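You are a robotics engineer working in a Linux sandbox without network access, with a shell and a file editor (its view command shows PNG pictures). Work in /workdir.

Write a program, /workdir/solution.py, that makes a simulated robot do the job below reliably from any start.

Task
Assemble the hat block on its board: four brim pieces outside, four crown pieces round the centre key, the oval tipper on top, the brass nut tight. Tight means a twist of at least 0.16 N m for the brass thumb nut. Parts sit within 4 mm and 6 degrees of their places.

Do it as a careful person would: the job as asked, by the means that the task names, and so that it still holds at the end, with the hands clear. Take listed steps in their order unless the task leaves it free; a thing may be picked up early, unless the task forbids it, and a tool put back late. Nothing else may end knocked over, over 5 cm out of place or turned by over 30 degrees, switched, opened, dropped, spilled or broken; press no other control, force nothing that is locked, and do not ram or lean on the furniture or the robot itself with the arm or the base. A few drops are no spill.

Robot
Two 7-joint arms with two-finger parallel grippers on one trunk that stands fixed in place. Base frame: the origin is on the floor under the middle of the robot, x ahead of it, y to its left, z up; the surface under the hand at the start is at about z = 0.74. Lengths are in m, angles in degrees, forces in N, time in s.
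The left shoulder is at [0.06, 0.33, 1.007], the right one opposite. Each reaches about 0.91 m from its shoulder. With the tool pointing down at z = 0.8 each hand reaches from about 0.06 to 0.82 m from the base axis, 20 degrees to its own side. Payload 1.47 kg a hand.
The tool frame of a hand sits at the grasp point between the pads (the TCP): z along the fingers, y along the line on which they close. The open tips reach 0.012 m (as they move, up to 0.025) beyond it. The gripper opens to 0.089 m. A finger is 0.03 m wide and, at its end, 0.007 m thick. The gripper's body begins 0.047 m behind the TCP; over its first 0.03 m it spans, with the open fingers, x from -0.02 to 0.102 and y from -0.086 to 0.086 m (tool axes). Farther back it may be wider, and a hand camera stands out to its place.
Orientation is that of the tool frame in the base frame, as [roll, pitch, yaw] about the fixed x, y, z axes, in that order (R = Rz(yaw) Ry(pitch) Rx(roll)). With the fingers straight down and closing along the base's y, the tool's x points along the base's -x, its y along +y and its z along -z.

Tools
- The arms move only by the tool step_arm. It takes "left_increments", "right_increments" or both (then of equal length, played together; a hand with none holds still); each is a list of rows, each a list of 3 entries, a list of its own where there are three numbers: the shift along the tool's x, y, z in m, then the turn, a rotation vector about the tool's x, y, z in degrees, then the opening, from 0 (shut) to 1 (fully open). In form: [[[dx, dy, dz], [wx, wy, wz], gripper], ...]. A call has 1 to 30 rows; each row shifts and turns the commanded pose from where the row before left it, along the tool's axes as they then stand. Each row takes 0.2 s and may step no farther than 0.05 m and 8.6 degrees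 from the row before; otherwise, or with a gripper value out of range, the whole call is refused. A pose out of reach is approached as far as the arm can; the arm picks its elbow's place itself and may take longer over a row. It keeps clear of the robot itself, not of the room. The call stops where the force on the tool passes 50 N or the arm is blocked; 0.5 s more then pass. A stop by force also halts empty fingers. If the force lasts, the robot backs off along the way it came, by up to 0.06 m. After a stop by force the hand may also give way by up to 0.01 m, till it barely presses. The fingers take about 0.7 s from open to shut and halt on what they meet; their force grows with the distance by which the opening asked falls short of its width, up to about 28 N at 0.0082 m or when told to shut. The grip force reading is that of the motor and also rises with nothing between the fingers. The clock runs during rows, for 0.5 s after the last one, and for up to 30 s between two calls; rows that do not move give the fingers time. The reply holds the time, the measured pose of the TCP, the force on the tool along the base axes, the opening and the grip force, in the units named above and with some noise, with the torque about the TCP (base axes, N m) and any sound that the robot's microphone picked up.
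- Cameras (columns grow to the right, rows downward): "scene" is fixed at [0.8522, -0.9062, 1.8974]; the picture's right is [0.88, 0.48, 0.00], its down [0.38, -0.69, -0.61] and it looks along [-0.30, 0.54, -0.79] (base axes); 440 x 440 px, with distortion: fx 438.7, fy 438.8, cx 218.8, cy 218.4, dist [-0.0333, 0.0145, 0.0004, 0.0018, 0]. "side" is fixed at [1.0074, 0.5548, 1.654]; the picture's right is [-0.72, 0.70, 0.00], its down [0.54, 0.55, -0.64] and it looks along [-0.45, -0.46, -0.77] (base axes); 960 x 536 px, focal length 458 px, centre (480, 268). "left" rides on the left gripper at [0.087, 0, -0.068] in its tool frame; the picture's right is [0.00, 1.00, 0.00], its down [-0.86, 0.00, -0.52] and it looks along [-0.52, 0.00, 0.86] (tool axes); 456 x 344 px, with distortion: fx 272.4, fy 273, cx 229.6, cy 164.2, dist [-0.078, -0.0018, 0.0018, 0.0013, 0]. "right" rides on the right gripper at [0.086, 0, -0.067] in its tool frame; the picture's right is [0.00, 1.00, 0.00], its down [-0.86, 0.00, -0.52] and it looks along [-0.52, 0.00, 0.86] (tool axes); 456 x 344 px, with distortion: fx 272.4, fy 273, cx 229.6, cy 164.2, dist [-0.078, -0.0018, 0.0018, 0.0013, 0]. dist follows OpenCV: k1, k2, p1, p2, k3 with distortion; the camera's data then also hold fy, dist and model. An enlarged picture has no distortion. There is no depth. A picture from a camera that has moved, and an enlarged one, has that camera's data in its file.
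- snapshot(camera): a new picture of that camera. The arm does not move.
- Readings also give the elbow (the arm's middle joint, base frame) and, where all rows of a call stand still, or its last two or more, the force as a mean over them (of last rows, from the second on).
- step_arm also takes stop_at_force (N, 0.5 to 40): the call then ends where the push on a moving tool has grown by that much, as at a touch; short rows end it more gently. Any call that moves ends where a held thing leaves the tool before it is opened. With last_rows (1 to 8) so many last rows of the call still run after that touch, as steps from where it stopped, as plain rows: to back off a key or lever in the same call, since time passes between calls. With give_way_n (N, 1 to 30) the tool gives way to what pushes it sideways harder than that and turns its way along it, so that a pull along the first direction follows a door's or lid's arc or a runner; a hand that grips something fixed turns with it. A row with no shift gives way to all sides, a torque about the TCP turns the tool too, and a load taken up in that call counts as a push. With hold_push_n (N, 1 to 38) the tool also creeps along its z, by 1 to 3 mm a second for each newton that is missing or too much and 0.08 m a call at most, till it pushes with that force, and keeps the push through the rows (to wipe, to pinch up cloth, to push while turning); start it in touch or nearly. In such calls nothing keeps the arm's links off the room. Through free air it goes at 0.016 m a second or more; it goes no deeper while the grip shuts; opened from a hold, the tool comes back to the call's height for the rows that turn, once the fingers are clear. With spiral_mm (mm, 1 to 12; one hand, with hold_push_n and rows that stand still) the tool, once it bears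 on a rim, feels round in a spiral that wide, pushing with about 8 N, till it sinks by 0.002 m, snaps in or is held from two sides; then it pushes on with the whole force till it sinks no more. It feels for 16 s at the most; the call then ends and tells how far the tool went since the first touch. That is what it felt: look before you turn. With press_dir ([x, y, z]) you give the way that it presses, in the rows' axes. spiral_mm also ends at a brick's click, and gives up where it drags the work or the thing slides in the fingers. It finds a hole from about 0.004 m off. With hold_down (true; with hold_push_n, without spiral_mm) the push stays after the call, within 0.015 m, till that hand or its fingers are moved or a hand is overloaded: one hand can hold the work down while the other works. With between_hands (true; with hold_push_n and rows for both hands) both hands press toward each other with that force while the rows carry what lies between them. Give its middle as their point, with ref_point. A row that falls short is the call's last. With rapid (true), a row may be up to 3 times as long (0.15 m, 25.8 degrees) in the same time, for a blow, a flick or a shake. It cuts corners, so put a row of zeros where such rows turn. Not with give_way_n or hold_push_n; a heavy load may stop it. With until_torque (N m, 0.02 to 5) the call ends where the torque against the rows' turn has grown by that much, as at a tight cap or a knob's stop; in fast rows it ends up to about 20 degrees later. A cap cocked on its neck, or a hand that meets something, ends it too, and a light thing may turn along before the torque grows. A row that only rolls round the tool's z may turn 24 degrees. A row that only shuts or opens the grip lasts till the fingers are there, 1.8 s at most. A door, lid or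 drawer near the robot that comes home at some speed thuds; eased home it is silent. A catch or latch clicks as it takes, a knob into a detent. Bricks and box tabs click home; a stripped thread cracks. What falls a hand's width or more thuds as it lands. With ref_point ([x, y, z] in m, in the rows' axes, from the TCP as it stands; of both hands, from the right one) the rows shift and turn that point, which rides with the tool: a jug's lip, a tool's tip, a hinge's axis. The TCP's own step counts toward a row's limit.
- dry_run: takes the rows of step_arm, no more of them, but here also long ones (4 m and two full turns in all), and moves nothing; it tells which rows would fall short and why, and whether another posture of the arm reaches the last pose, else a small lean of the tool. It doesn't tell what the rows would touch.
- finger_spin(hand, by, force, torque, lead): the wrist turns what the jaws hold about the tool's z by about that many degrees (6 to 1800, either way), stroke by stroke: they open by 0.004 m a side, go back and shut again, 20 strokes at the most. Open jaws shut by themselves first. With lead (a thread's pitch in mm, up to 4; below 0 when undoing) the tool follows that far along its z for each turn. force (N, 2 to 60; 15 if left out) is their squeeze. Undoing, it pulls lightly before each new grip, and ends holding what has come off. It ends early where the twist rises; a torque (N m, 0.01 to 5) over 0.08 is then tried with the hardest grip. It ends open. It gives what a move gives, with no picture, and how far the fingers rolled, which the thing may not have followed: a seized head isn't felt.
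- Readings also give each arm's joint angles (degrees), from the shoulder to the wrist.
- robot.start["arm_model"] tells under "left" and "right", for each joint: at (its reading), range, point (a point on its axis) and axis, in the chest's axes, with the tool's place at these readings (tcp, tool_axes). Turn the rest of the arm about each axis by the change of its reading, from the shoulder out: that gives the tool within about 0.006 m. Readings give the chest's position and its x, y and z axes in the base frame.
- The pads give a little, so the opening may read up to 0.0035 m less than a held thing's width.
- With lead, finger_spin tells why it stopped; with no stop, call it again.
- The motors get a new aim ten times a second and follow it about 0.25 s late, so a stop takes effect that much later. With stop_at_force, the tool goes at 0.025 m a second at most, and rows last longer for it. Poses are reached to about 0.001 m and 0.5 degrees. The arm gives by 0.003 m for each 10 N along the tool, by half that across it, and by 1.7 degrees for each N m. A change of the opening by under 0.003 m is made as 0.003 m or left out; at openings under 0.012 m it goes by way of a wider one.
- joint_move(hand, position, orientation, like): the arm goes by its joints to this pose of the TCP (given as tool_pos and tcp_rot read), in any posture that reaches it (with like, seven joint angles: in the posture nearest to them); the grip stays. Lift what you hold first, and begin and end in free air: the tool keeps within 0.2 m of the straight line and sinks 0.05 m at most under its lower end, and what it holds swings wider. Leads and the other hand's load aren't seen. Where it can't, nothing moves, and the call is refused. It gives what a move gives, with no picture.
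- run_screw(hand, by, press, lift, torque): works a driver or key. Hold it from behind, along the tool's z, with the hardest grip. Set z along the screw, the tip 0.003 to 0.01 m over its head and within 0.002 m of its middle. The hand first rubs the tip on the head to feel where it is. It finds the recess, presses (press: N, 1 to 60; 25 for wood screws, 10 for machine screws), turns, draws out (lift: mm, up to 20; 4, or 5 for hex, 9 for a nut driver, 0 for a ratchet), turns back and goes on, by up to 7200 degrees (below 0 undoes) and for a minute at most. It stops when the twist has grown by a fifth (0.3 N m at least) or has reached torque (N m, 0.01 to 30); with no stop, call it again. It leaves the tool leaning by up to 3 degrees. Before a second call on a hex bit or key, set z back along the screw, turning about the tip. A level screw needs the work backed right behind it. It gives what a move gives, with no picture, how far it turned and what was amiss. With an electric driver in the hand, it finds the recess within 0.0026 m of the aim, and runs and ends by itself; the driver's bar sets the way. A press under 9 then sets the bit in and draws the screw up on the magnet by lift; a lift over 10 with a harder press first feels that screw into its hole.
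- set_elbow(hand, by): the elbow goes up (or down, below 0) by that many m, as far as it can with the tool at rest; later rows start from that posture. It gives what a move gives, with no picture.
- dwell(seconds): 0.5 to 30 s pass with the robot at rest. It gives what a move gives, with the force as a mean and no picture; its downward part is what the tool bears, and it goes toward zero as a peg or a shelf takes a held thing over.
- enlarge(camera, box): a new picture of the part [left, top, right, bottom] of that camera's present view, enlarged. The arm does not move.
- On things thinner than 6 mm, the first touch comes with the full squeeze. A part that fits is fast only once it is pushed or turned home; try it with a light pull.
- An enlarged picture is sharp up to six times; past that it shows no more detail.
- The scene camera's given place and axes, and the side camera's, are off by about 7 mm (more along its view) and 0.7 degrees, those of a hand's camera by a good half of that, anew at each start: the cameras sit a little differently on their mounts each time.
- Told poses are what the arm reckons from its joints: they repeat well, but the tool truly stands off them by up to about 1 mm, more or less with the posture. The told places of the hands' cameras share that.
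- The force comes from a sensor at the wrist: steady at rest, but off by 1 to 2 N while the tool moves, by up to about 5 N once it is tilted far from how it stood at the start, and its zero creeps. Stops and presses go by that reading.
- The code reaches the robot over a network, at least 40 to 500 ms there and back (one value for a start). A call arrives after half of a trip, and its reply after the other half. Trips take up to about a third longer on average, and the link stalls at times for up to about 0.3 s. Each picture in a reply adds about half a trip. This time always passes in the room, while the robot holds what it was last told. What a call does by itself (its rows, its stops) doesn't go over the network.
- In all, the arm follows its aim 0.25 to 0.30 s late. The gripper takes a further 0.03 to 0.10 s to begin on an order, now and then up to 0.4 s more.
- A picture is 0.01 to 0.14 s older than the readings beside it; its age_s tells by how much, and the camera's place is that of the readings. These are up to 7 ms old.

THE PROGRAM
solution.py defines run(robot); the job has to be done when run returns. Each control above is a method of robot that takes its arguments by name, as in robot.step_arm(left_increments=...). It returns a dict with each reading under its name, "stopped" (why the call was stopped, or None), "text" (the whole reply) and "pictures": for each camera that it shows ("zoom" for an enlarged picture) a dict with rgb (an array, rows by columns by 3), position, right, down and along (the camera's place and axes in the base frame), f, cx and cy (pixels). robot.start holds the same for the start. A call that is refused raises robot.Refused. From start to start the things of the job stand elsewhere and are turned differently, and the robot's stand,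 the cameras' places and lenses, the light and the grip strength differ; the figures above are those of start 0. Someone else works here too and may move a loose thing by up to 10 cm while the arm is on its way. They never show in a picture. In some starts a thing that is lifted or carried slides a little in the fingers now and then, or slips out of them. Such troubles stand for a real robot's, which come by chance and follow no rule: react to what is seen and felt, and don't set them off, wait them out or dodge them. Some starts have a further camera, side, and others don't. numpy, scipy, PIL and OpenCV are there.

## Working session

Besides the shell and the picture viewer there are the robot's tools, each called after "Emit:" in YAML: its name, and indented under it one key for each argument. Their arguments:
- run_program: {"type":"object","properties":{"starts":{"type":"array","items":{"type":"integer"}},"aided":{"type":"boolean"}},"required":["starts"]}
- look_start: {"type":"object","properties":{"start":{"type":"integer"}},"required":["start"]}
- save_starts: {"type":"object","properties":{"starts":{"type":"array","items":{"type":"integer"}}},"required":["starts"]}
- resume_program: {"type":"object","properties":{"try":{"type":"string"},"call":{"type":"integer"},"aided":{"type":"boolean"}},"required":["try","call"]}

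Start 0 reads:
time: 0.0
left_tool_pos: [0.4596, 0.051, 1.0218]
left_tcp_rot: [180.0, 0.0, 180.0]
left_wrist_force: [0.0, 0.0, 0.0]
left_ft_torque: [0.0, 0.0, 0.0]
left_finger_gap: 0.0889
left_finger_force: 0.0
left_joint angles: [29.5, 1.8, 5.5, 105.8, -0.2, 72.4, -144.9]
left_elbow: [0.1109, 0.295, 1.2981]
right_tool_pos: [0.4784, -0.3913, 1.0596]
right_tcp_rot: [-179.8, 0.1, -179.8]
right_wrist_force: [0.0, 0.0, 0.0]
right_ft_torque: [0.0, 0.0, 0.0]
right_finger_gap: 0.0889
right_finger_force: 0.0
right_joint angles: [-69.0, -19.5, 51.8, 113.1, 15.4, 79.6, 158.2]
right_elbow: [0.074, -0.2521, 1.2941]
chest position: [0.0, -0.0001, 1.0069]
chest axes: [[1.0, -0.0002, 0.0], [0.0002, 1.0, 0.0], [0.0, 0.0, 1.0]]
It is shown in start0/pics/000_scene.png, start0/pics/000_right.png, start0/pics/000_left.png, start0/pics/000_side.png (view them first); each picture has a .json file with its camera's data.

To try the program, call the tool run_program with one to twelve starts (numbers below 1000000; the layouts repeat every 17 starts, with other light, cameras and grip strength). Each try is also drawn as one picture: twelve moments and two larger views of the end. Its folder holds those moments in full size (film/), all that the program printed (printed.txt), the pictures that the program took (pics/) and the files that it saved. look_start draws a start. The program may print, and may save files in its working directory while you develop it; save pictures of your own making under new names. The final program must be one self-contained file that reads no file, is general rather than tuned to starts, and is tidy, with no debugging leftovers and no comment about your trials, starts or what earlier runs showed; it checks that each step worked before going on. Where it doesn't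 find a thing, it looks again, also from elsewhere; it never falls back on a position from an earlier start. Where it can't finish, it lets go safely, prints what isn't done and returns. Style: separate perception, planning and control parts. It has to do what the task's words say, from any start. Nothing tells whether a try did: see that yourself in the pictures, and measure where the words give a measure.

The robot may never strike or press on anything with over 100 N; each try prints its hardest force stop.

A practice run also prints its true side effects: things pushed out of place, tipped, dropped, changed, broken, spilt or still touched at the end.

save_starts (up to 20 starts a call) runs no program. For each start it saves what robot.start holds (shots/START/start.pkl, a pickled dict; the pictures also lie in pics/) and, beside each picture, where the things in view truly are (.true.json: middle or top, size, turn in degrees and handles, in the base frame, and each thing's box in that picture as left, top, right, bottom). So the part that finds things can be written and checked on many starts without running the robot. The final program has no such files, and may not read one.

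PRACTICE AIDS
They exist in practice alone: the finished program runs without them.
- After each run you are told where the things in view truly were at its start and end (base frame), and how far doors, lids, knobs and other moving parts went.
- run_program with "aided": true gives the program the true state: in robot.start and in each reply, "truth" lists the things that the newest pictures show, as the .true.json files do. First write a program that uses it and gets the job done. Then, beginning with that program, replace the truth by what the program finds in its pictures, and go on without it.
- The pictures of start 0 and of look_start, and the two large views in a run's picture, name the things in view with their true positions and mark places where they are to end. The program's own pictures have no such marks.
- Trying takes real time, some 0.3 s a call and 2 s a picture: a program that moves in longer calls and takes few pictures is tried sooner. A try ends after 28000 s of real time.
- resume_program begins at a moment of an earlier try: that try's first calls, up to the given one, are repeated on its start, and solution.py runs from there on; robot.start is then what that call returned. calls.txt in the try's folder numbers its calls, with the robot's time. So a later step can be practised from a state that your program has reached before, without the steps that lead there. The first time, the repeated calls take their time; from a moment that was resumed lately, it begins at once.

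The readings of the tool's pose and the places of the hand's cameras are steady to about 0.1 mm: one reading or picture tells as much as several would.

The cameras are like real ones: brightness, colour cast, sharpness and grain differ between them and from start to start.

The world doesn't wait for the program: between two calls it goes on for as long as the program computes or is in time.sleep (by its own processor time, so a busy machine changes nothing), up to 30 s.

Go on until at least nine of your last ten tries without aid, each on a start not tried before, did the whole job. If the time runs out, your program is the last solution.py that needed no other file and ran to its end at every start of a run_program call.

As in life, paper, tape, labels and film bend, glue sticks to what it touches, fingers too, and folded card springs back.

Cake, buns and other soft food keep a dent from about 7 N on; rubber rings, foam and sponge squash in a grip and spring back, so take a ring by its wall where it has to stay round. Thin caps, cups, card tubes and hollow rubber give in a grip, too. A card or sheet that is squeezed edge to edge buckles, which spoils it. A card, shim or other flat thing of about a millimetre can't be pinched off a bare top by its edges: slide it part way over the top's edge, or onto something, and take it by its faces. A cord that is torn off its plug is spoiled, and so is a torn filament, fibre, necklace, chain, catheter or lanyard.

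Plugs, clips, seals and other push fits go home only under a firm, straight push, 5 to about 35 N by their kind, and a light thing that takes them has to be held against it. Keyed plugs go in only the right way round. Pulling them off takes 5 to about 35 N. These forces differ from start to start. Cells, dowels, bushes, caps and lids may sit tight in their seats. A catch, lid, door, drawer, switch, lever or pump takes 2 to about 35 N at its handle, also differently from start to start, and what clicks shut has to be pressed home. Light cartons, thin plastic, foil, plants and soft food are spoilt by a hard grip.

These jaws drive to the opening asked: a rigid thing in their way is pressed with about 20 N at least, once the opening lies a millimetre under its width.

```bash
cd /workdir; ls -laR . | head -50; for f in start0/pics/*.json; do echo $f; cat $f; echo; done; nproc; free -g; python3 -V; pip list 2>/dev/null
```

```text
.:
total 16
drwxr-xr-x  4 agent agent 4096 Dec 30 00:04 .
drwxr-xr-x 22 root  root  4096 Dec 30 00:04 ..
drwxr-xr-x  2 agent agent 4096 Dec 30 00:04 pics
drwxr-xr-x  3 agent agent 4096 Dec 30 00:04 start0

./pics:
total 8
drwxr-xr-x 2 agent agent 4096 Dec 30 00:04 .
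drwxr-xr-x 4 agent agent 4096 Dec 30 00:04 ..

./start0:
total 12
drwxr-xr-x 3 agent agent 4096 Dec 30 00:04 .
drwxr-xr-x 4 agent agent 4096 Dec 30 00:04 ..
drwxr-xr-x 2 agent agent 4096 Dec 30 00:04 pics

./start0/pics:
total 1696
drwxr-xr-x 2 agent agent   4096 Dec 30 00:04 .
drwxr-xr-x 3 agent agent   4096 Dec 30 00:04 ..
-rw-r--r-- 1 agent agent    275 Jan  1  1970 000_left.json
-rw-r--r-- 1 agent agent 192111 Jan  1  1970 000_left.png
-rw-r--r-- 1 agent agent    274 Jan  1  1970 000_right.json
-rw-r--r-- 1 agent agent 247661 Jan  1  1970 000_right.png
-rw-r--r-- 1 agent agent    276 Jan  1  1970 000_scene.json
-rw-r--r-- 1 agent agent 325479 Jan  1  1970 000_scene.png
-rw-r--r-- 1 agent agent    196 Jan  1  1970 000_side.json
-rw-r--r-- 1 agent agent 939222 Jan  1  1970 000_side.png
start0/pics/000_left.json
{"position": [0.3734, 0.0523, 1.0899], "right": [0.0006, 1.0, -0.0001], "down": [0.8558, -0.0005, 0.5173], "along": [0.5173, -0.0004, -0.8558], "f": 272.4, "cx": 229.6, "cy": 164.2, "fy": 273.0, "dist": [-0.078, -0.0018, 0.0018, 0.0013, 0], "model": "radial", "age_s": 0.036}
start0/pics/000_right.json
{"position": [0.3922, -0.3907, 1.1253], "right": [-0.0025, 1.0, -0.0028], "down": [0.8554, 0.0036, 0.518], "along": [0.518, -0.0011, -0.8554], "f": 272.4, "cx": 229.6, "cy": 164.2, "fy": 273.0, "dist": [-0.078, -0.0018, 0.0018, 0.0013, 0], "model": "radial", "age_s": 0.055}
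start0/pics/000_scene.json
{"position": [0.8522, -0.9062, 1.8974], "right": [0.8758, 0.4826, 0.0], "down": [0.3818, -0.6928, -0.6117], "along": [-0.2952, 0.5358, -0.7911], "f": 438.7, "cx": 218.8, "cy": 218.4, "fy": 438.8, "dist": [-0.0333, 0.0145, 0.0004, 0.0018, 0], "model": "radial", "age_s": 0.031}
start0/pics/000_side.json
{"position": [1.0074, 0.5548, 1.654], "right": [-0.7162, 0.6979, 0.0], "down": [0.5366, 0.5508, -0.6393], "along": [-0.4461, -0.4579, -0.769], "f": 458.3, "cx": 480.0, "cy": 268.0, "age_s": 0.049}
2
               total        used        free      shared  buff/cache   available
Mem:               3           0           3           0           0           3
Swap:              0           0           0
Python 3.13.15
```

View /workdir/start0/pics/000_scene.png

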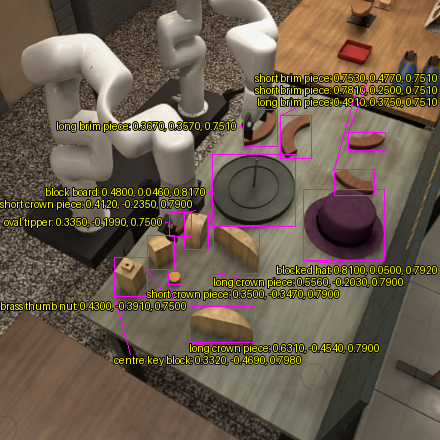

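View /workdir/start0/pics/000_right.png

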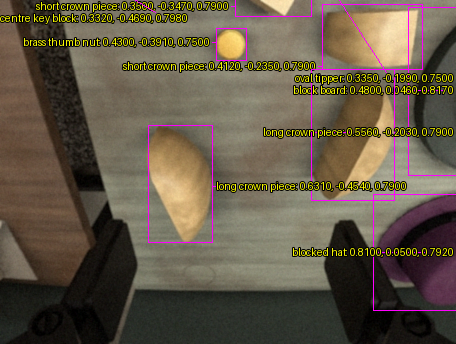

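View /workdir/start0/pics/000_left.png

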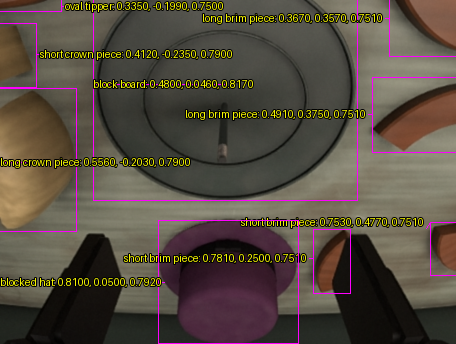

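View /workdir/start0/pics/000_side.png

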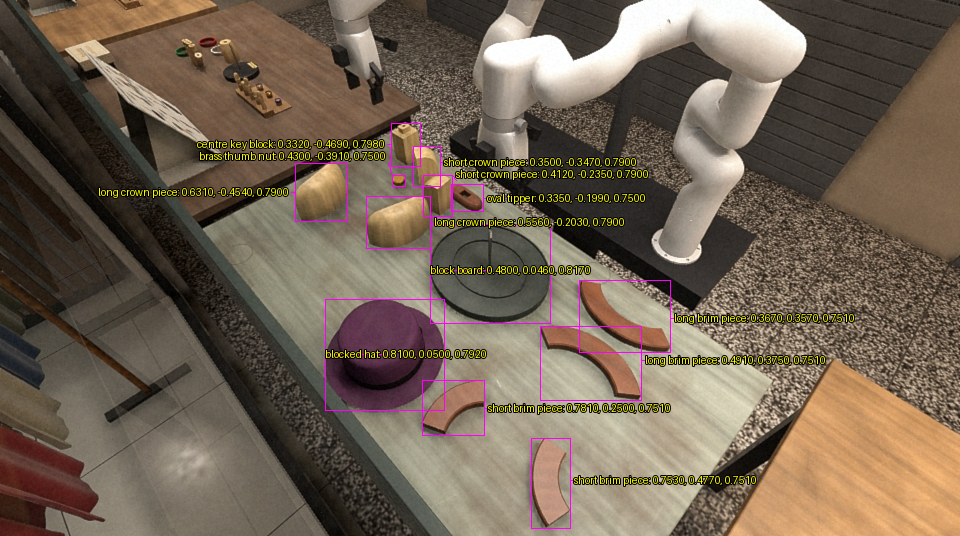

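Emit:
save_starts:
  starts: [0,1,2,3,4,5,6,7,8,9,10,11,12,13,14,15,16]

```text
shots/0: start.pkl, pics/000_scene.true.json, pics/000_right.true.json, pics/000_left.true.json, pics/000_side.true.json
shots/1: start.pkl, pics/000_scene.true.json, pics/000_right.true.json, pics/000_left.true.json, pics/000_side.true.json
shots/2: start.pkl, pics/000_scene.true.json, pics/000_right.true.json, pics/000_left.true.json, pics/000_side.true.json
shots/3: start.pkl, pics/000_scene.true.json, pics/000_right.true.json, pics/000_left.true.json, pics/000_side.true.json
shots/4: start.pkl, pics/000_scene.true.json, pics/000_right.true.json, pics/000_left.true.json, pics/000_side.true.json
shots/5: start.pkl, pics/000_scene.true.json, pics/000_right.true.json, pics/000_left.true.json, pics/000_side.true.json
shots/6: start.pkl, pics/000_scene.true.json, pics/000_right.true.json, pics/000_left.true.json, pics/000_side.true.json
shots/7: start.pkl, pics/000_scene.true.json, pics/000_right.true.json, pics/000_left.true.json, pics/000_side.true.json
shots/8: start.pkl, pics/000_scene.true.json, pics/000_right.true.json, pics/000_left.true.json, pics/000_side.true.json
shots/9: start.pkl, pics/000_scene.true.json, pics/000_right.true.json, pics/000_left.true.json, pics/000_side.true.json
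shots/10: start.pkl, pics/000_scene.true.json, pics/000_right.true.json, pics/000_left.true.json, pics/000_side.true.json
shots/11: start.pkl, pics/000_scene.true.json, pics/000_right.true.json, pics/000_left.true.json, pics/000_side.true.json
shots/12: start.pkl, pics/000_scene.true.json, pics/000_right.true.json, pics/000_left.true.json, pics/000_side.true.json
shots/13: start.pkl, pics/000_scene.true.json, pics/000_right.true.json, pics/000_left.true.json, pics/000_side.true.json
shots/14: start.pkl, pics/000_scene.true.json, pics/000_right.true.json, pics/000_left.true.json, pics/000_side.true.json
shots/15: start.pkl, pics/000_scene.true.json, pics/000_right.true.json, pics/000_left.true.json, pics/000_side.true.json
shots/16: start.pkl, pics/000_scene.true.json, pics/000_right.true.json, pics/000_left.true.json, pics/000_side.true.json
```

```bash
cd /workdir; ls -R shots/0; cat shots/0/pics/000_side.true.json; echo; python3 -c "
import pickle
s=pickle.load(open('shots/0/start.pkl','rb'))
for k,v in s.items():
    if k=='pictures':
        for c,p in v.items():
            print(c,{a:(b.shape if a=='rgb' else b) for a,b in p.items()})
    else: print(k,repr(v))
import numpy,scipy,cv2,PIL
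print(numpy.__version__,scipy.__version__,cv2.__version__,PIL.__version__)
"
```

```text
shots/0:
pics
start.pkl

shots/0/pics:
000_left.json
000_left.png
000_left.true.json
000_right.json
000_right.png
000_right.true.json
000_scene.json
000_scene.png
000_scene.true.json
000_side.json
000_side.png
000_side.true.json
{"time_s": 0.0, "things": [{"name": "block board", "centre": [0.48, 0.046, 0.817], "size": [0.317, 0.285, 0.154], "yaw": -90.0, "tilt": 0, "foot_top_z": [0.74, 0.894], "box": [430, 224, 550, 323]}, {"name": "long brim piece", "centre": [0.367, 0.357, 0.751], "size": [0.253, 0.088, 0.023], "yaw": -91.0, "tilt": 0, "foot_top_z": [0.74, 0.763], "box": [579, 280, 670, 352]}, {"name": "long brim piece", "centre": [0.491, 0.375, 0.751], "size": [0.253, 0.088, 0.023], "yaw": 95.0, "tilt": 0, "foot_top_z": [0.74, 0.763], "box": [540, 326, 641, 400]}, {"name": "short brim piece", "centre": [0.781, 0.25, 0.751], "size": [0.067, 0.151, 0.023], "yaw": -97.0, "tilt": 0, "foot_top_z": [0.74, 0.763], "box": [422, 380, 484, 435]}, {"name": "short brim piece", "centre": [0.753, 0.477, 0.751], "size": [0.067, 0.151, 0.023], "yaw": -47.0, "tilt": 0, "foot_top_z": [0.74, 0.763], "box": [531, 438, 570, 528]}, {"name": "short crown piece", "centre": [0.412, -0.235, 0.79], "size": [0.066, 0.054, 0.1], "yaw": -83.0, "tilt": 0, "foot_top_z": [0.74, 0.84], "box": [423, 175, 452, 216]}, {"name": "short crown piece", "centre": [0.35, -0.347, 0.79], "size": [0.066, 0.054, 0.1], "yaw": 151.0, "tilt": 0, "foot_top_z": [0.74, 0.84], "box": [413, 146, 440, 186]}, {"name": "long crown piece", "centre": [0.556, -0.203, 0.79], "size": [0.182, 0.054, 0.1], "yaw": -13.0, "tilt": 0, "foot_top_z": [0.74, 0.84], "box": [366, 196, 430, 248]}, {"name": "long crown piece", "centre": [0.631, -0.454, 0.79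], "size": [0.182, 0.054, 0.1], "yaw": 15.0, "tilt": 0, "foot_top_z": [0.74, 0.84], "box": [295, 163, 347, 221]}, {"name": "centre key block", "centre": [0.332, -0.469, 0.798], "size": [0.06, 0.054, 0.117], "yaw": -177.0, "tilt": 0, "foot_top_z": [0.74, 0.857], "box": [391, 123, 420, 166]}, {"name": "oval tipper", "centre": [0.335, -0.199, 0.75], "size": [0.124, 0.052, 0.021], "yaw": 90.0, "tilt": 0, "foot_top_z": [0.74, 0.761], "box": [451, 184, 483, 211]}, {"name": "brass thumb nut", "centre": [0.43, -0.391, 0.75], "size": [0.038, 0.038, 0.02], "yaw": -8.0, "tilt": 0, "foot_top_z": [0.74, 0.76], "box": [392, 175, 405, 186]}, {"name": "blocked hat", "centre": [0.81, 0.05, 0.792], "size": [0.26, 0.26, 0.104], "yaw": -90.0, "tilt": 0, "foot_top_z": [0.74, 0.844], "box": [325, 299, 444, 410]}]}
stopped None
text 'time: 0.0\nleft_tool_pos: [0.4596, 0.051, 1.0218]\nleft_tcp_rot: [180.0, 0.0, 180.0]\nleft_wrist_force: [0.0, 0.0, 0.0]\nleft_ft_torque: [0.0, 0.0, 0.0]\nleft_finger_gap: 0.0889\nleft_finger_force: 0.0\nleft_joint angles: [29.5, 1.8, 5.5, 105.8, -0.2, 72.4, -144.9]\nleft_elbow: [0.1109, 0.295, 1.2981]\nright_tool_pos: [0.4784, -0.3913, 1.0596]\nright_tcp_rot: [-179.8, 0.1, -179.8]\nright_wrist_force: [0.0, 0.0, 0.0]\nright_ft_torque: [0.0, 0.0, 0.0]\nright_finger_gap: 0.0889\nright_finger_force: 0.0\nright_joint angles: [-69.0, -19.5, 51.8, 113.1, 15.4, 79.6, 158.2]\nright_elbow: [0.074, -0.2521, 1.2941]\nchest position: [0.0, -0.0001, 1.0069]\nchest axes: [[1.0, -0.0002, 0.0], [0.0002, 1.0, 0.0], [0.0, 0.0, 1.0]]'
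time 0.0
left_tool_pos [0.4596, 0.051, 1.0218]
left_tcp_rot [180.0, 0.0, 180.0]
left_wrist_force [0.0, 0.0, 0.0]
left_ft_torque [0.0, 0.0, 0.0]
left_finger_gap 0.0889
left_finger_force 0.0
left_joint angles [29.5, 1.8, 5.5, 105.8, -0.2, 72.4, -144.9]
left_elbow [0.1109, 0.295, 1.2981]
right_tool_pos [0.4784, -0.3913, 1.0596]
right_tcp_rot [-179.8, 0.1, -179.8]
right_wrist_force [0.0, 0.0, 0.0]
right_ft_torque [0.0, 0.0, 0.0]
right_finger_gap 0.0889
right_finger_force 0.0
right_joint angles [-69.0, -19.5, 51.8, 113.1, 15.4, 79.6, 158.2]
right_elbow [0.074, -0.2521, 1.2941]
chest position [0.0, -0.0001, 1.0069]
chest axes [[1.0, -0.0002, 0.0], [0.0002, 1.0, 0.0], [0.0, 0.0, 1.0]]
scene {'position': array([ 0.8522, -0.9062,  1.8974]), 'right': array([0.8758, 0.4826, 0.    ]), 'down': array([ 0.3818, -0.6928, -0.6117]), 'along': array([-0.2952,  0.5358, -0.7911]), 'f': 438.7, 'cx': 218.8, 'cy': 218.4, 'fy': 438.8, 'dist': array([-0.0333,  0.0145,  0.0004,  0.0018,  0.    ]), 'model': 'radial', 'age_s': 0.031, 'rgb': (440, 440, 3)}
right {'position': array([ 0.3922, -0.3907,  1.1253]), 'right': array([-0.0025,  1.    , -0.0028]), 'down': array([0.8554, 0.0036, 0.518 ]), 'along': array([ 0.518 , -0.0011, -0.8554]), 'f': 272.4, 'cx': 229.6, 'cy': 164.2, 'fy': 273.0, 'dist': array([-0.078 , -0.0018,  0.0018,  0.0013,  0.    ]), 'model': 'radial', 'age_s': 0.055, 'rgb': (344, 456, 3)}
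left {'position': array([0.3734, 0.0523, 1.0899]), 'right': array([ 6.e-04,  1.e+00, -1.e-04]), 'down': array([ 8.558e-01, -5.000e-04,  5.173e-01]), 'along': array([ 5.173e-01, -4.000e-04, -8.558e-01]), 'f': 272.4, 'cx': 229.6, 'cy': 164.2, 'fy': 273.0, 'dist': array([-0.078 , -0.0018,  0.0018,  0.0013,  0.    ]), 'model': 'radial', 'age_s': 0.036, 'rgb': (344, 456, 3)}
side {'position': array([1.0074, 0.5548, 1.654 ]), 'right': array([-0.7162,  0.6979,  0.    ]), 'down': array([ 0.5366,  0.5508, -0.6393]), 'along': array([-0.4461, -0.4579, -0.769 ]), 'f': 458.3, 'cx': 480.0, 'cy': 268.0, 'age_s': 0.049, 'rgb': (536, 960, 3)}
arm_model {'left': {'at': [29.46, 1.78, 5.53, 105.81, -0.2, 72.4, -144.95], 'range': [[-175.0, 175.0], [-116.0, 118.0], [-175.0, 175.0], [-3.0, 181.0], [-175.0, 175.0], [-95.0, 178.0], [-175.0, 175.0]], 'point': [[0.06, 0.33, 0.0], [0.06, 0.33, 0.0], [0.0679, 0.3255, 0.2929], [0.1109, 0.2954, 0.2912], [0.3975, 0.0947, 0.2616], [0.3975, 0.0947, 0.2616], [0.4598, 0.0511, 0.1647]], 'axis': [[0.0, 0.0, -1.0], [0.4919, 0.8707, 0.0], [-0.0271, 0.0153, -0.9995], [0.5734, 0.8192, -0.003], [-0.7805, 0.5474, 0.3021], [0.5743, 0.8186, 0.0004], [-0.0005, -0.0001, 1.0]], 'slides': [False, False, False, False, False, False, False], 'tcp': [0.4599, 0.0511, 0.0149], 'tool_axes': [[-1.0, 0.0, -0.0005], [0.0, 1.0, 0.0001], [0.0005, 0.0001, -1.0]]}, 'right': {'at': [-68.98, -19.53, 51.81, 113.05, 15.36, 79.58, 158.17], 'range': [[-175.0, 175.0], [-116.0, 118.0], [-175.0, 175.0], [-3.0, 181.0], [-175.0, 175.0], [-95.0, 178.0], [-175.0, 175.0]], 'point': [[0.06, -0.33, 0.0], [0.06, -0.33, 0.0], [0.0249, -0.2386, 0.2761], [0.0744, -0.2523, 0.287], [0.4076, -0.3624, 0.2992], [0.4076, -0.3624, 0.2992], [0.4783, -0.3907, 0.2024]], 'axis': [[0.0, 0.0, 1.0], [0.9334, 0.3587,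 0.0], [-0.1199, 0.312, 0.9425], [0.3114, 0.9132, -0.2627], [0.9144, -0.3632, -0.1789], [0.3688, 0.9295, -0.0021], [0.0011, -0.0027, -1.0]], 'slides': [False, False, False, False, False, False, False], 'tcp': [0.4785, -0.3911, 0.0526], 'tool_axes': [[-1.0, -0.0033, -0.0011], [-0.0033, 1.0, -0.0027], [0.0011, -0.0027, -1.0]]}}
2.3.5 1.16.1 4.12.0 12.3.0
```

Emit:
look_start:
  start: 1

```text
time: 0.0
left_tool_pos: [0.3736, 0.1187, 1.0883]
left_tcp_rot: [-180.0, 0.1, 180.0]
left_wrist_force: [0.0, 0.0, 0.0]
left_ft_torque: [0.0, 0.0, 0.0]
left_finger_gap: 0.0888
left_finger_force: 0.1
left_joint angles: [60.7, -21.2, -21.5, 116.5, -7.7, 83.3, -138.6]
left_elbow: [0.047, 0.392, 1.2979]
right_tool_pos: [0.4039, -0.226, 1.0908]
right_tcp_rot: [179.9, 0.0, 180.0]
right_wrist_force: [0.0, 0.0, 0.0]
right_ft_torque: [0.0, 0.0, 0.0]
right_finger_gap: 0.0888
right_finger_force: 0.0
right_joint angles: [78.9, -36.3, -43.8, 117.7, -24.2, 90.2, -138.8]
right_elbow: [0.0679, -0.4771, 1.265]
chest position: [-0.0001, 0.0, 1.0069]
chest axes: [[1.0, -0.0002, 0.0], [0.0002, 1.0, 0.0], [0.0, 0.0, 1.0]]
pictures: runs/002_start1/pics/000_scene.png, runs/002_start1/pics/000_right.png, runs/002_start1/pics/000_left.png, runs/002_start1/pics/000_side.png
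```

View /workdir/runs/002_start1/pics/000_side.png

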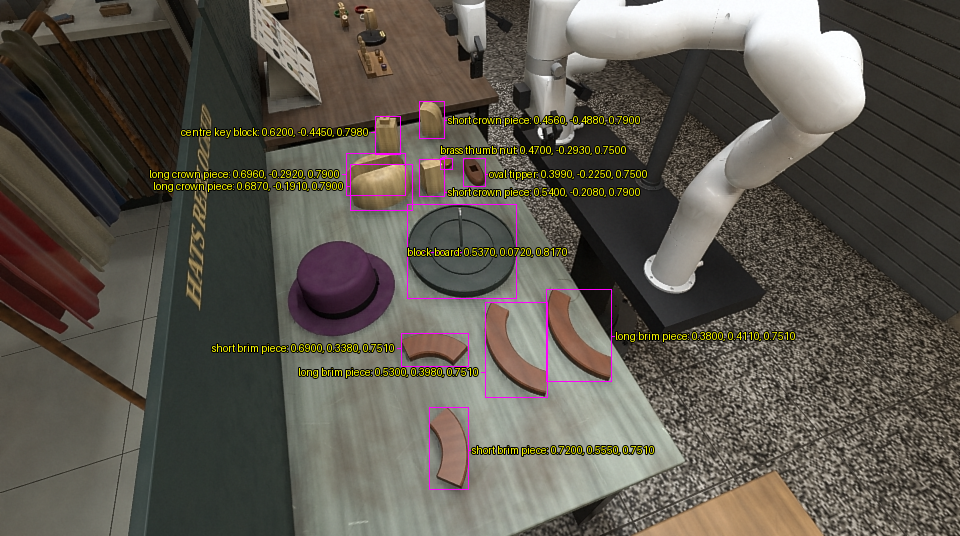

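```bash
cd /workdir; python3 -c "
import json,pickle
for i in range(17):
    th={}
    for c in ['scene','side','left','right']:
        try: d=json.load(open(f'shots/{i}/pics/000_{c}.true.json'))
        except: continue
        for t in d['things']:
            th[(t['name'],tuple(t['centre']))]=t
    s=pickle.load(open(f'shots/{i}/start.pkl','rb'))
    print('---',i,list(s['pictures']),s['left_tool_pos'],s['right_tool_pos'],s['chest position'],s['pictures']['scene']['position'],s['pictures']['side']['position'] if 'side' in s['pictures'] else None)
    for k,t in th.items(): print('  ',t['name'],t['centre'],t['size'],t['yaw'],t['tilt'],t['foot_top_z'])
" > all_truth.txt; head -75 all_truth.txt; grep -- --- all_truth.txt
```

```text
--- 0 ['scene', 'right', 'left', 'side'] [0.4596, 0.051, 1.0218] [0.4784, -0.3913, 1.0596] [0.0, -0.0001, 1.0069] [ 0.8522 -0.9062  1.8974] [1.0074 0.5548 1.654 ]
   block board [0.48, 0.046, 0.817] [0.317, 0.285, 0.154] -90.0 0 [0.74, 0.894]
   long brim piece [0.367, 0.357, 0.751] [0.253, 0.088, 0.023] -91.0 0 [0.74, 0.763]
   long brim piece [0.491, 0.375, 0.751] [0.253, 0.088, 0.023] 95.0 0 [0.74, 0.763]
   short brim piece [0.781, 0.25, 0.751] [0.067, 0.151, 0.023] -97.0 0 [0.74, 0.763]
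   short brim piece [0.753, 0.477, 0.751] [0.067, 0.151, 0.023] -47.0 0 [0.74, 0.763]
   short crown piece [0.412, -0.235, 0.79] [0.066, 0.054, 0.1] -83.0 0 [0.74, 0.84]
   short crown piece [0.35, -0.347, 0.79] [0.066, 0.054, 0.1] 151.0 0 [0.74, 0.84]
   long crown piece [0.556, -0.203, 0.79] [0.182, 0.054, 0.1] -13.0 0 [0.74, 0.84]
   long crown piece [0.631, -0.454, 0.79] [0.182, 0.054, 0.1] 15.0 0 [0.74, 0.84]
   centre key block [0.332, -0.469, 0.798] [0.06, 0.054, 0.117] -177.0 0 [0.74, 0.857]
   oval tipper [0.335, -0.199, 0.75] [0.124, 0.052, 0.021] 90.0 0 [0.74, 0.761]
   brass thumb nut [0.43, -0.391, 0.75] [0.038, 0.038, 0.02] -8.0 0 [0.74, 0.76]
   blocked hat [0.81, 0.05, 0.792] [0.26, 0.26, 0.104] -90.0 0 [0.74, 0.844]
--- 1 ['scene', 'right', 'left', 'side'] [0.3736, 0.1187, 1.0883] [0.4039, -0.226, 1.0908] [-0.0001, 0.0, 1.0069] [ 0.6368 -0.7402  1.6228] [0.7504 0.8232 1.6229]
   block board [0.537, 0.072, 0.817] [0.317, 0.285, 0.154] -87.0 0 [0.74, 0.894]
   long brim piece [0.38, 0.411, 0.751] [0.253, 0.088, 0.023] -87.0 0 [0.74, 0.763]
   long brim piece [0.53, 0.398, 0.751] [0.253, 0.088, 0.023] -84.0 0 [0.74, 0.763]
   short brim piece [0.69, 0.338, 0.751] [0.067, 0.151, 0.023] -116.0 0 [0.74, 0.763]
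   short brim piece [0.72, 0.555, 0.751] [0.067, 0.151, 0.023] 172.0 0 [0.74, 0.763]
   short crown piece [0.456, -0.488, 0.79] [0.066, 0.054, 0.1] 149.0 0 [0.74, 0.84]
   short crown piece [0.54, -0.208, 0.79] [0.066, 0.054, 0.1] -86.0 0 [0.74, 0.84]
   long crown piece [0.687, -0.191, 0.79] [0.182, 0.054, 0.1] 7.0 0 [0.74, 0.84]
   long crown piece [0.696, -0.292, 0.79] [0.182, 0.054, 0.1] -174.0 0 [0.74, 0.84]
   centre key block [0.62, -0.445, 0.798] [0.06, 0.054, 0.117] 161.0 0 [0.74, 0.857]
   oval tipper [0.399, -0.225, 0.75] [0.124, 0.052, 0.021] -91.0 0 [0.74, 0.761]
   brass thumb nut [0.47, -0.293, 0.75] [0.038, 0.038, 0.02] 175.0 0 [0.74, 0.76]
--- 2 ['scene', 'right', 'left', 'side'] [0.4415, 0.1391, 1.0266] [0.4025, -0.2286, 1.0719] [0.0001, 0.0, 1.007] [ 0.9051 -0.4247  1.7088] [0.8191 0.8883 1.4868]
   block board [0.43, 0.086, 0.817] [0.317, 0.285, 0.154] -91.0 0 [0.74, 0.894]
   long brim piece [0.31, 0.443, 0.751] [0.253, 0.088, 0.023] -92.0 0 [0.74, 0.763]
   long brim piece [0.459, 0.399, 0.751] [0.253, 0.088, 0.023] -96.0 0 [0.74, 0.763]
   short brim piece [0.667, 0.335, 0.751] [0.067, 0.151, 0.023] -97.0 0 [0.74, 0.763]
   short brim piece [0.634, 0.556, 0.751] [0.067, 0.151, 0.023] 147.0 0 [0.74, 0.763]
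   short crown piece [0.466, -0.162, 0.79] [0.066, 0.054, 0.1] 121.0 0 [0.74, 0.84]
   short crown piece [0.55, -0.414, 0.79] [0.066, 0.054, 0.1] -130.0 0 [0.74, 0.84]
   long crown piece [0.713, -0.141, 0.79] [0.182, 0.054, 0.1] -119.0 0 [0.74, 0.84]
   long crown piece [0.501, -0.295, 0.79] [0.182, 0.054, 0.1] -166.0 0 [0.74, 0.84]
   centre key block [0.35, -0.411, 0.798] [0.06, 0.054, 0.117] 177.0 0 [0.74, 0.857]
   oval tipper [0.251, -0.262, 0.75] [0.124, 0.052, 0.021] -69.0 0 [0.74, 0.761]
   brass thumb nut [0.333, -0.204, 0.75] [0.038, 0.038, 0.02] 86.0 0 [0.74, 0.76]
   blocked hat [0.76, 0.1, 0.792] [0.26, 0.26, 0.104] -90.0 0 [0.74, 0.844]
--- 3 ['scene', 'right', 'left', 'side'] [0.3577, 0.159, 1.0901] [0.4222, -0.1874, 1.068] [-0.0003, -0.0001, 1.0071] [0.7513 0.7475 1.5727] [ 0.8591 -0.9005  1.8872]
   block board [0.37, 0.022, 0.817] [0.317, 0.285, 0.154] -92.0 0 [0.74, 0.894]
   long brim piece [0.276, 0.349, 0.751] [0.253, 0.088, 0.023] -87.0 0 [0.74, 0.763]
   long brim piece [0.424, 0.375, 0.751] [0.253, 0.088, 0.023] -96.0 0 [0.74, 0.763]
   short brim piece [0.543, 0.486, 0.751] [0.067, 0.151, 0.023] 7.0 0 [0.74, 0.763]
   short brim piece [0.759, 0.389, 0.751] [0.067, 0.151, 0.023] 172.0 0 [0.74, 0.763]
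   short crown piece [0.395, -0.199, 0.79] [0.066, 0.054, 0.1] -84.0 0 [0.74, 0.84]
   short crown piece [0.51, -0.313, 0.79] [0.066, 0.054, 0.1] -49.0 0 [0.74, 0.84]
   long crown piece [0.545, -0.215, 0.79] [0.182, 0.054, 0.1] 179.0 0 [0.74, 0.84]
   long crown piece [0.525, -0.466, 0.79] [0.182, 0.054, 0.1] -85.0 0 [0.74, 0.84]
   centre key block [0.705, -0.319, 0.798] [0.06, 0.054, 0.117] 41.0 0 [0.74, 0.857]
   oval tipper [0.361, -0.33, 0.75] [0.124, 0.052, 0.021] -167.0 0 [0.74, 0.761]
   brass thumb nut [0.265, -0.441, 0.75] [0.038, 0.038, 0.02] 39.0 0 [0.74, 0.76]
--- 4 ['scene', 'right', 'left', 'side'] [0.3827, 0.0836, 1.085] [0.4086, -0.2838, 1.0919] [0.0, 0.0, 1.0068] [0.8055 0.731  1.5403] [ 0.6635 -0.5807  1.6776]
   block board [0.428, 0.036, 0.817] [0.317, 0.285, 0.154] -178.0 0 [0.74, 0.894]
   long brim piece [0.362, 0.347, 0.751] [0.253, 0.088, 0.023] -92.0 0 [0.74, 0.763]
   long brim piece [0.477, 0.35, 0.751] [0.253, 0.088, 0.023] -92.0 0 [0.74, 0.763]
   short brim piece [0.684, 0.287, 0.751] [0.067, 0.151, 0.023] -52.0 0 [0.74, 0.763]
   short brim piece [0.63, 0.465, 0.751] [0.067, 0.151, 0.023] -159.0 0 [0.74, 0.763]
   short crown piece [0.466, -0.23, 0.79] [0.066, 0.054, 0.1] -77.0 0 [0.74, 0.84]
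   short crown piece [0.499, -0.442, 0.79] [0.066, 0.054, 0.1] 78.0 0 [0.74, 0.84]
   long crown piece [0.626, -0.224, 0.79] [0.182, 0.054, 0.1] 142.0 0 [0.74, 0.84]
   long crown piece [0.575, -0.353, 0.79] [0.182, 0.054, 0.1] -178.0 0 [0.74, 0.84]
   centre key block [0.4, -0.42, 0.798] [0.06, 0.054, 0.117] 129.0 0 [0.74, 0.857]
   oval tipper [0.356, -0.194, 0.75] [0.124, 0.052, 0.021] -123.0 0 [0.74, 0.761]
   brass thumb nut [0.311, -0.346, 0.75] [0.038, 0.038, 0.02] 100.0 0 [0.74, 0.76]
--- 5 ['scene', 'right', 'left', 'side'] [0.5783, 0.2681, 0.9948] [0.4241, -0.1833, 1.0235] [0.0, 0.0, 1.007] [ 0.6371 -0.7772  1.4547] [0.3446 1.0003 1.4546]
   block board [0.476, 0.145, 0.817] [0.317, 0.285, 0.154] -3.0 0 [0.74, 0.894]
   long brim piece [0.358, 0.454, 0.751] [0.253, 0.088, 0.023] -88.0 0 [0.74, 0.763]
   long brim piece [0.492, 0.469, 0.751] [0.253, 0.088, 0.023] -102.0 0 [0.74, 0.763]
   short brim piece [0.695, 0.345, 0.751] [0.067, 0.151, 0.023] 90.0 0 [0.74, 0.763]
   short brim piece [0.804, 0.545, 0.751] [0.067, 0.151, 0.023] 5.0 0 [0.74, 0.763]
   short crown piece [0.44, -0.073, 0.79] [0.066, 0.054, 0.1] -109.0 0 [0.74, 0.84]
   short crown piece [0.466, -0.169, 0.79] [0.066, 0.054, 0.1] -29.0 0 [0.74, 0.84]
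--- 0 ['scene', 'right', 'left', 'side'] [0.4596, 0.051, 1.0218] [0.4784, -0.3913, 1.0596] [0.0, -0.0001, 1.0069] [ 0.8522 -0.9062  1.8974] [1.0074 0.5548 1.654 ]
--- 1 ['scene', 'right', 'left', 'side'] [0.3736, 0.1187, 1.0883] [0.4039, -0.226, 1.0908] [-0.0001, 0.0, 1.0069] [ 0.6368 -0.7402  1.6228] [0.7504 0.8232 1.6229]
--- 2 ['scene', 'right', 'left', 'side'] [0.4415, 0.1391, 1.0266] [0.4025, -0.2286, 1.0719] [0.0001, 0.0, 1.007] [ 0.9051 -0.4247  1.7088] [0.8191 0.8883 1.4868]
--- 3 ['scene', 'right', 'left', 'side'] [0.3577, 0.159, 1.0901] [0.4222, -0.1874, 1.068] [-0.0003, -0.0001, 1.0071] [0.7513 0.7475 1.5727] [ 0.8591 -0.9005  1.8872]
--- 4 ['scene', 'right', 'left', 'side'] [0.3827, 0.0836, 1.085] [0.4086, -0.2838, 1.0919] [0.0, 0.0, 1.0068] [0.8055 0.731  1.5403] [ 0.6635 -0.5807  1.6776]
--- 5 ['scene', 'right', 'left', 'side'] [0.5783, 0.2681, 0.9948] [0.4241, -0.1833, 1.0235] [0.0, 0.0, 1.007] [ 0.6371 -0.7772  1.4547] [0.3446 1.0003 1.4546]
--- 6 ['scene', 'right', 'left', 'side'] [0.3869, 0.057, 1.0713] [0.3993, -0.2329, 1.0622] [0.0, 0.0, 1.0071] [0.8619 0.5554 1.7173] [ 0.5657 -0.8384  1.6432]
--- 7 ['scene', 'right', 'left', 'side'] [0.4434, 0.1305, 1.0063] [0.398, -0.2357, 1.0806] [0.0, 0.0001, 1.0069] [0.7741 0.9097 1.4535] [ 0.8677 -0.745   1.4531]
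--- 8 ['scene', 'right', 'left', 'side'] [0.4876, 0.2171, 0.9837] [0.5531, -0.2139, 0.9838] [0.0, 0.0, 1.0072] [ 0.9604 -0.674   1.4679] [0.869  0.9251 1.4171]
--- 9 ['scene', 'right', 'left', 'side'] [0.3999, 0.2337, 1.0378] [0.4453, -0.126, 0.9817] [-0.0003, 0.0, 1.0068] [ 0.9559 -0.4723  1.6614] [ 0.8656 -1.1188  2.1904]
--- 10 ['scene', 'right', 'left', 'side'] [0.4466, 0.1216, 0.9827] [0.3576, -0.1593, 1.0896] [0.0001, -0.0001, 1.0071] [ 0.9044 -0.2864  1.8068] [ 0.5833 -1.12    2.2926]
--- 11 ['scene', 'right', 'left', 'side'] [0.4503, 0.3009, 1.0188] [0.4435, -0.1326, 0.9836] [-0.0, 0.0002, 1.0069] [0.7553 1.0129 1.4591] [ 0.8884 -0.6292  1.4592]
--- 12 ['scene', 'right', 'left', 'side'] [0.3551, 0.1646, 1.0898] [0.4423, -0.1348, 1.0351] [-0.0001, -0.0002, 1.0072] [ 0.9373 -0.6951  1.4132] [0.242  1.2682 1.5794]
--- 13 ['scene', 'right', 'left', 'side'] [0.3889, 0.0502, 1.0911] [0.4761, -0.3392, 1.0029] [0.0, -0.0, 1.007] [0.9846 1.0549 1.6926] [ 0.8115 -0.7672  1.5682]
--- 14 ['scene', 'right', 'left', 'side'] [0.3754, 0.1115, 1.0869] [0.441, -0.223, 1.0833] [-0.0002, 0.0, 1.0072] [ 1.0087 -0.6508  1.9849] [0.8178 0.6991 1.6323]
--- 15 ['scene', 'right', 'left', 'side'] [0.434, 0.1615, 1.0223] [0.4064, -0.2213, 1.0822] [0.0001, 0.0001, 1.007] [ 0.9875 -0.5066  1.5769] [0.9682 0.5708 1.7201]
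--- 16 ['scene', 'right', 'left', 'side'] [0.4483, 0.1159, 0.989] [0.3997, -0.2343, 1.0539] [-0.0, 0.0002, 1.0069] [ 0.8829 -0.4794  1.6699] [0.8385 0.8639 1.4176]
```

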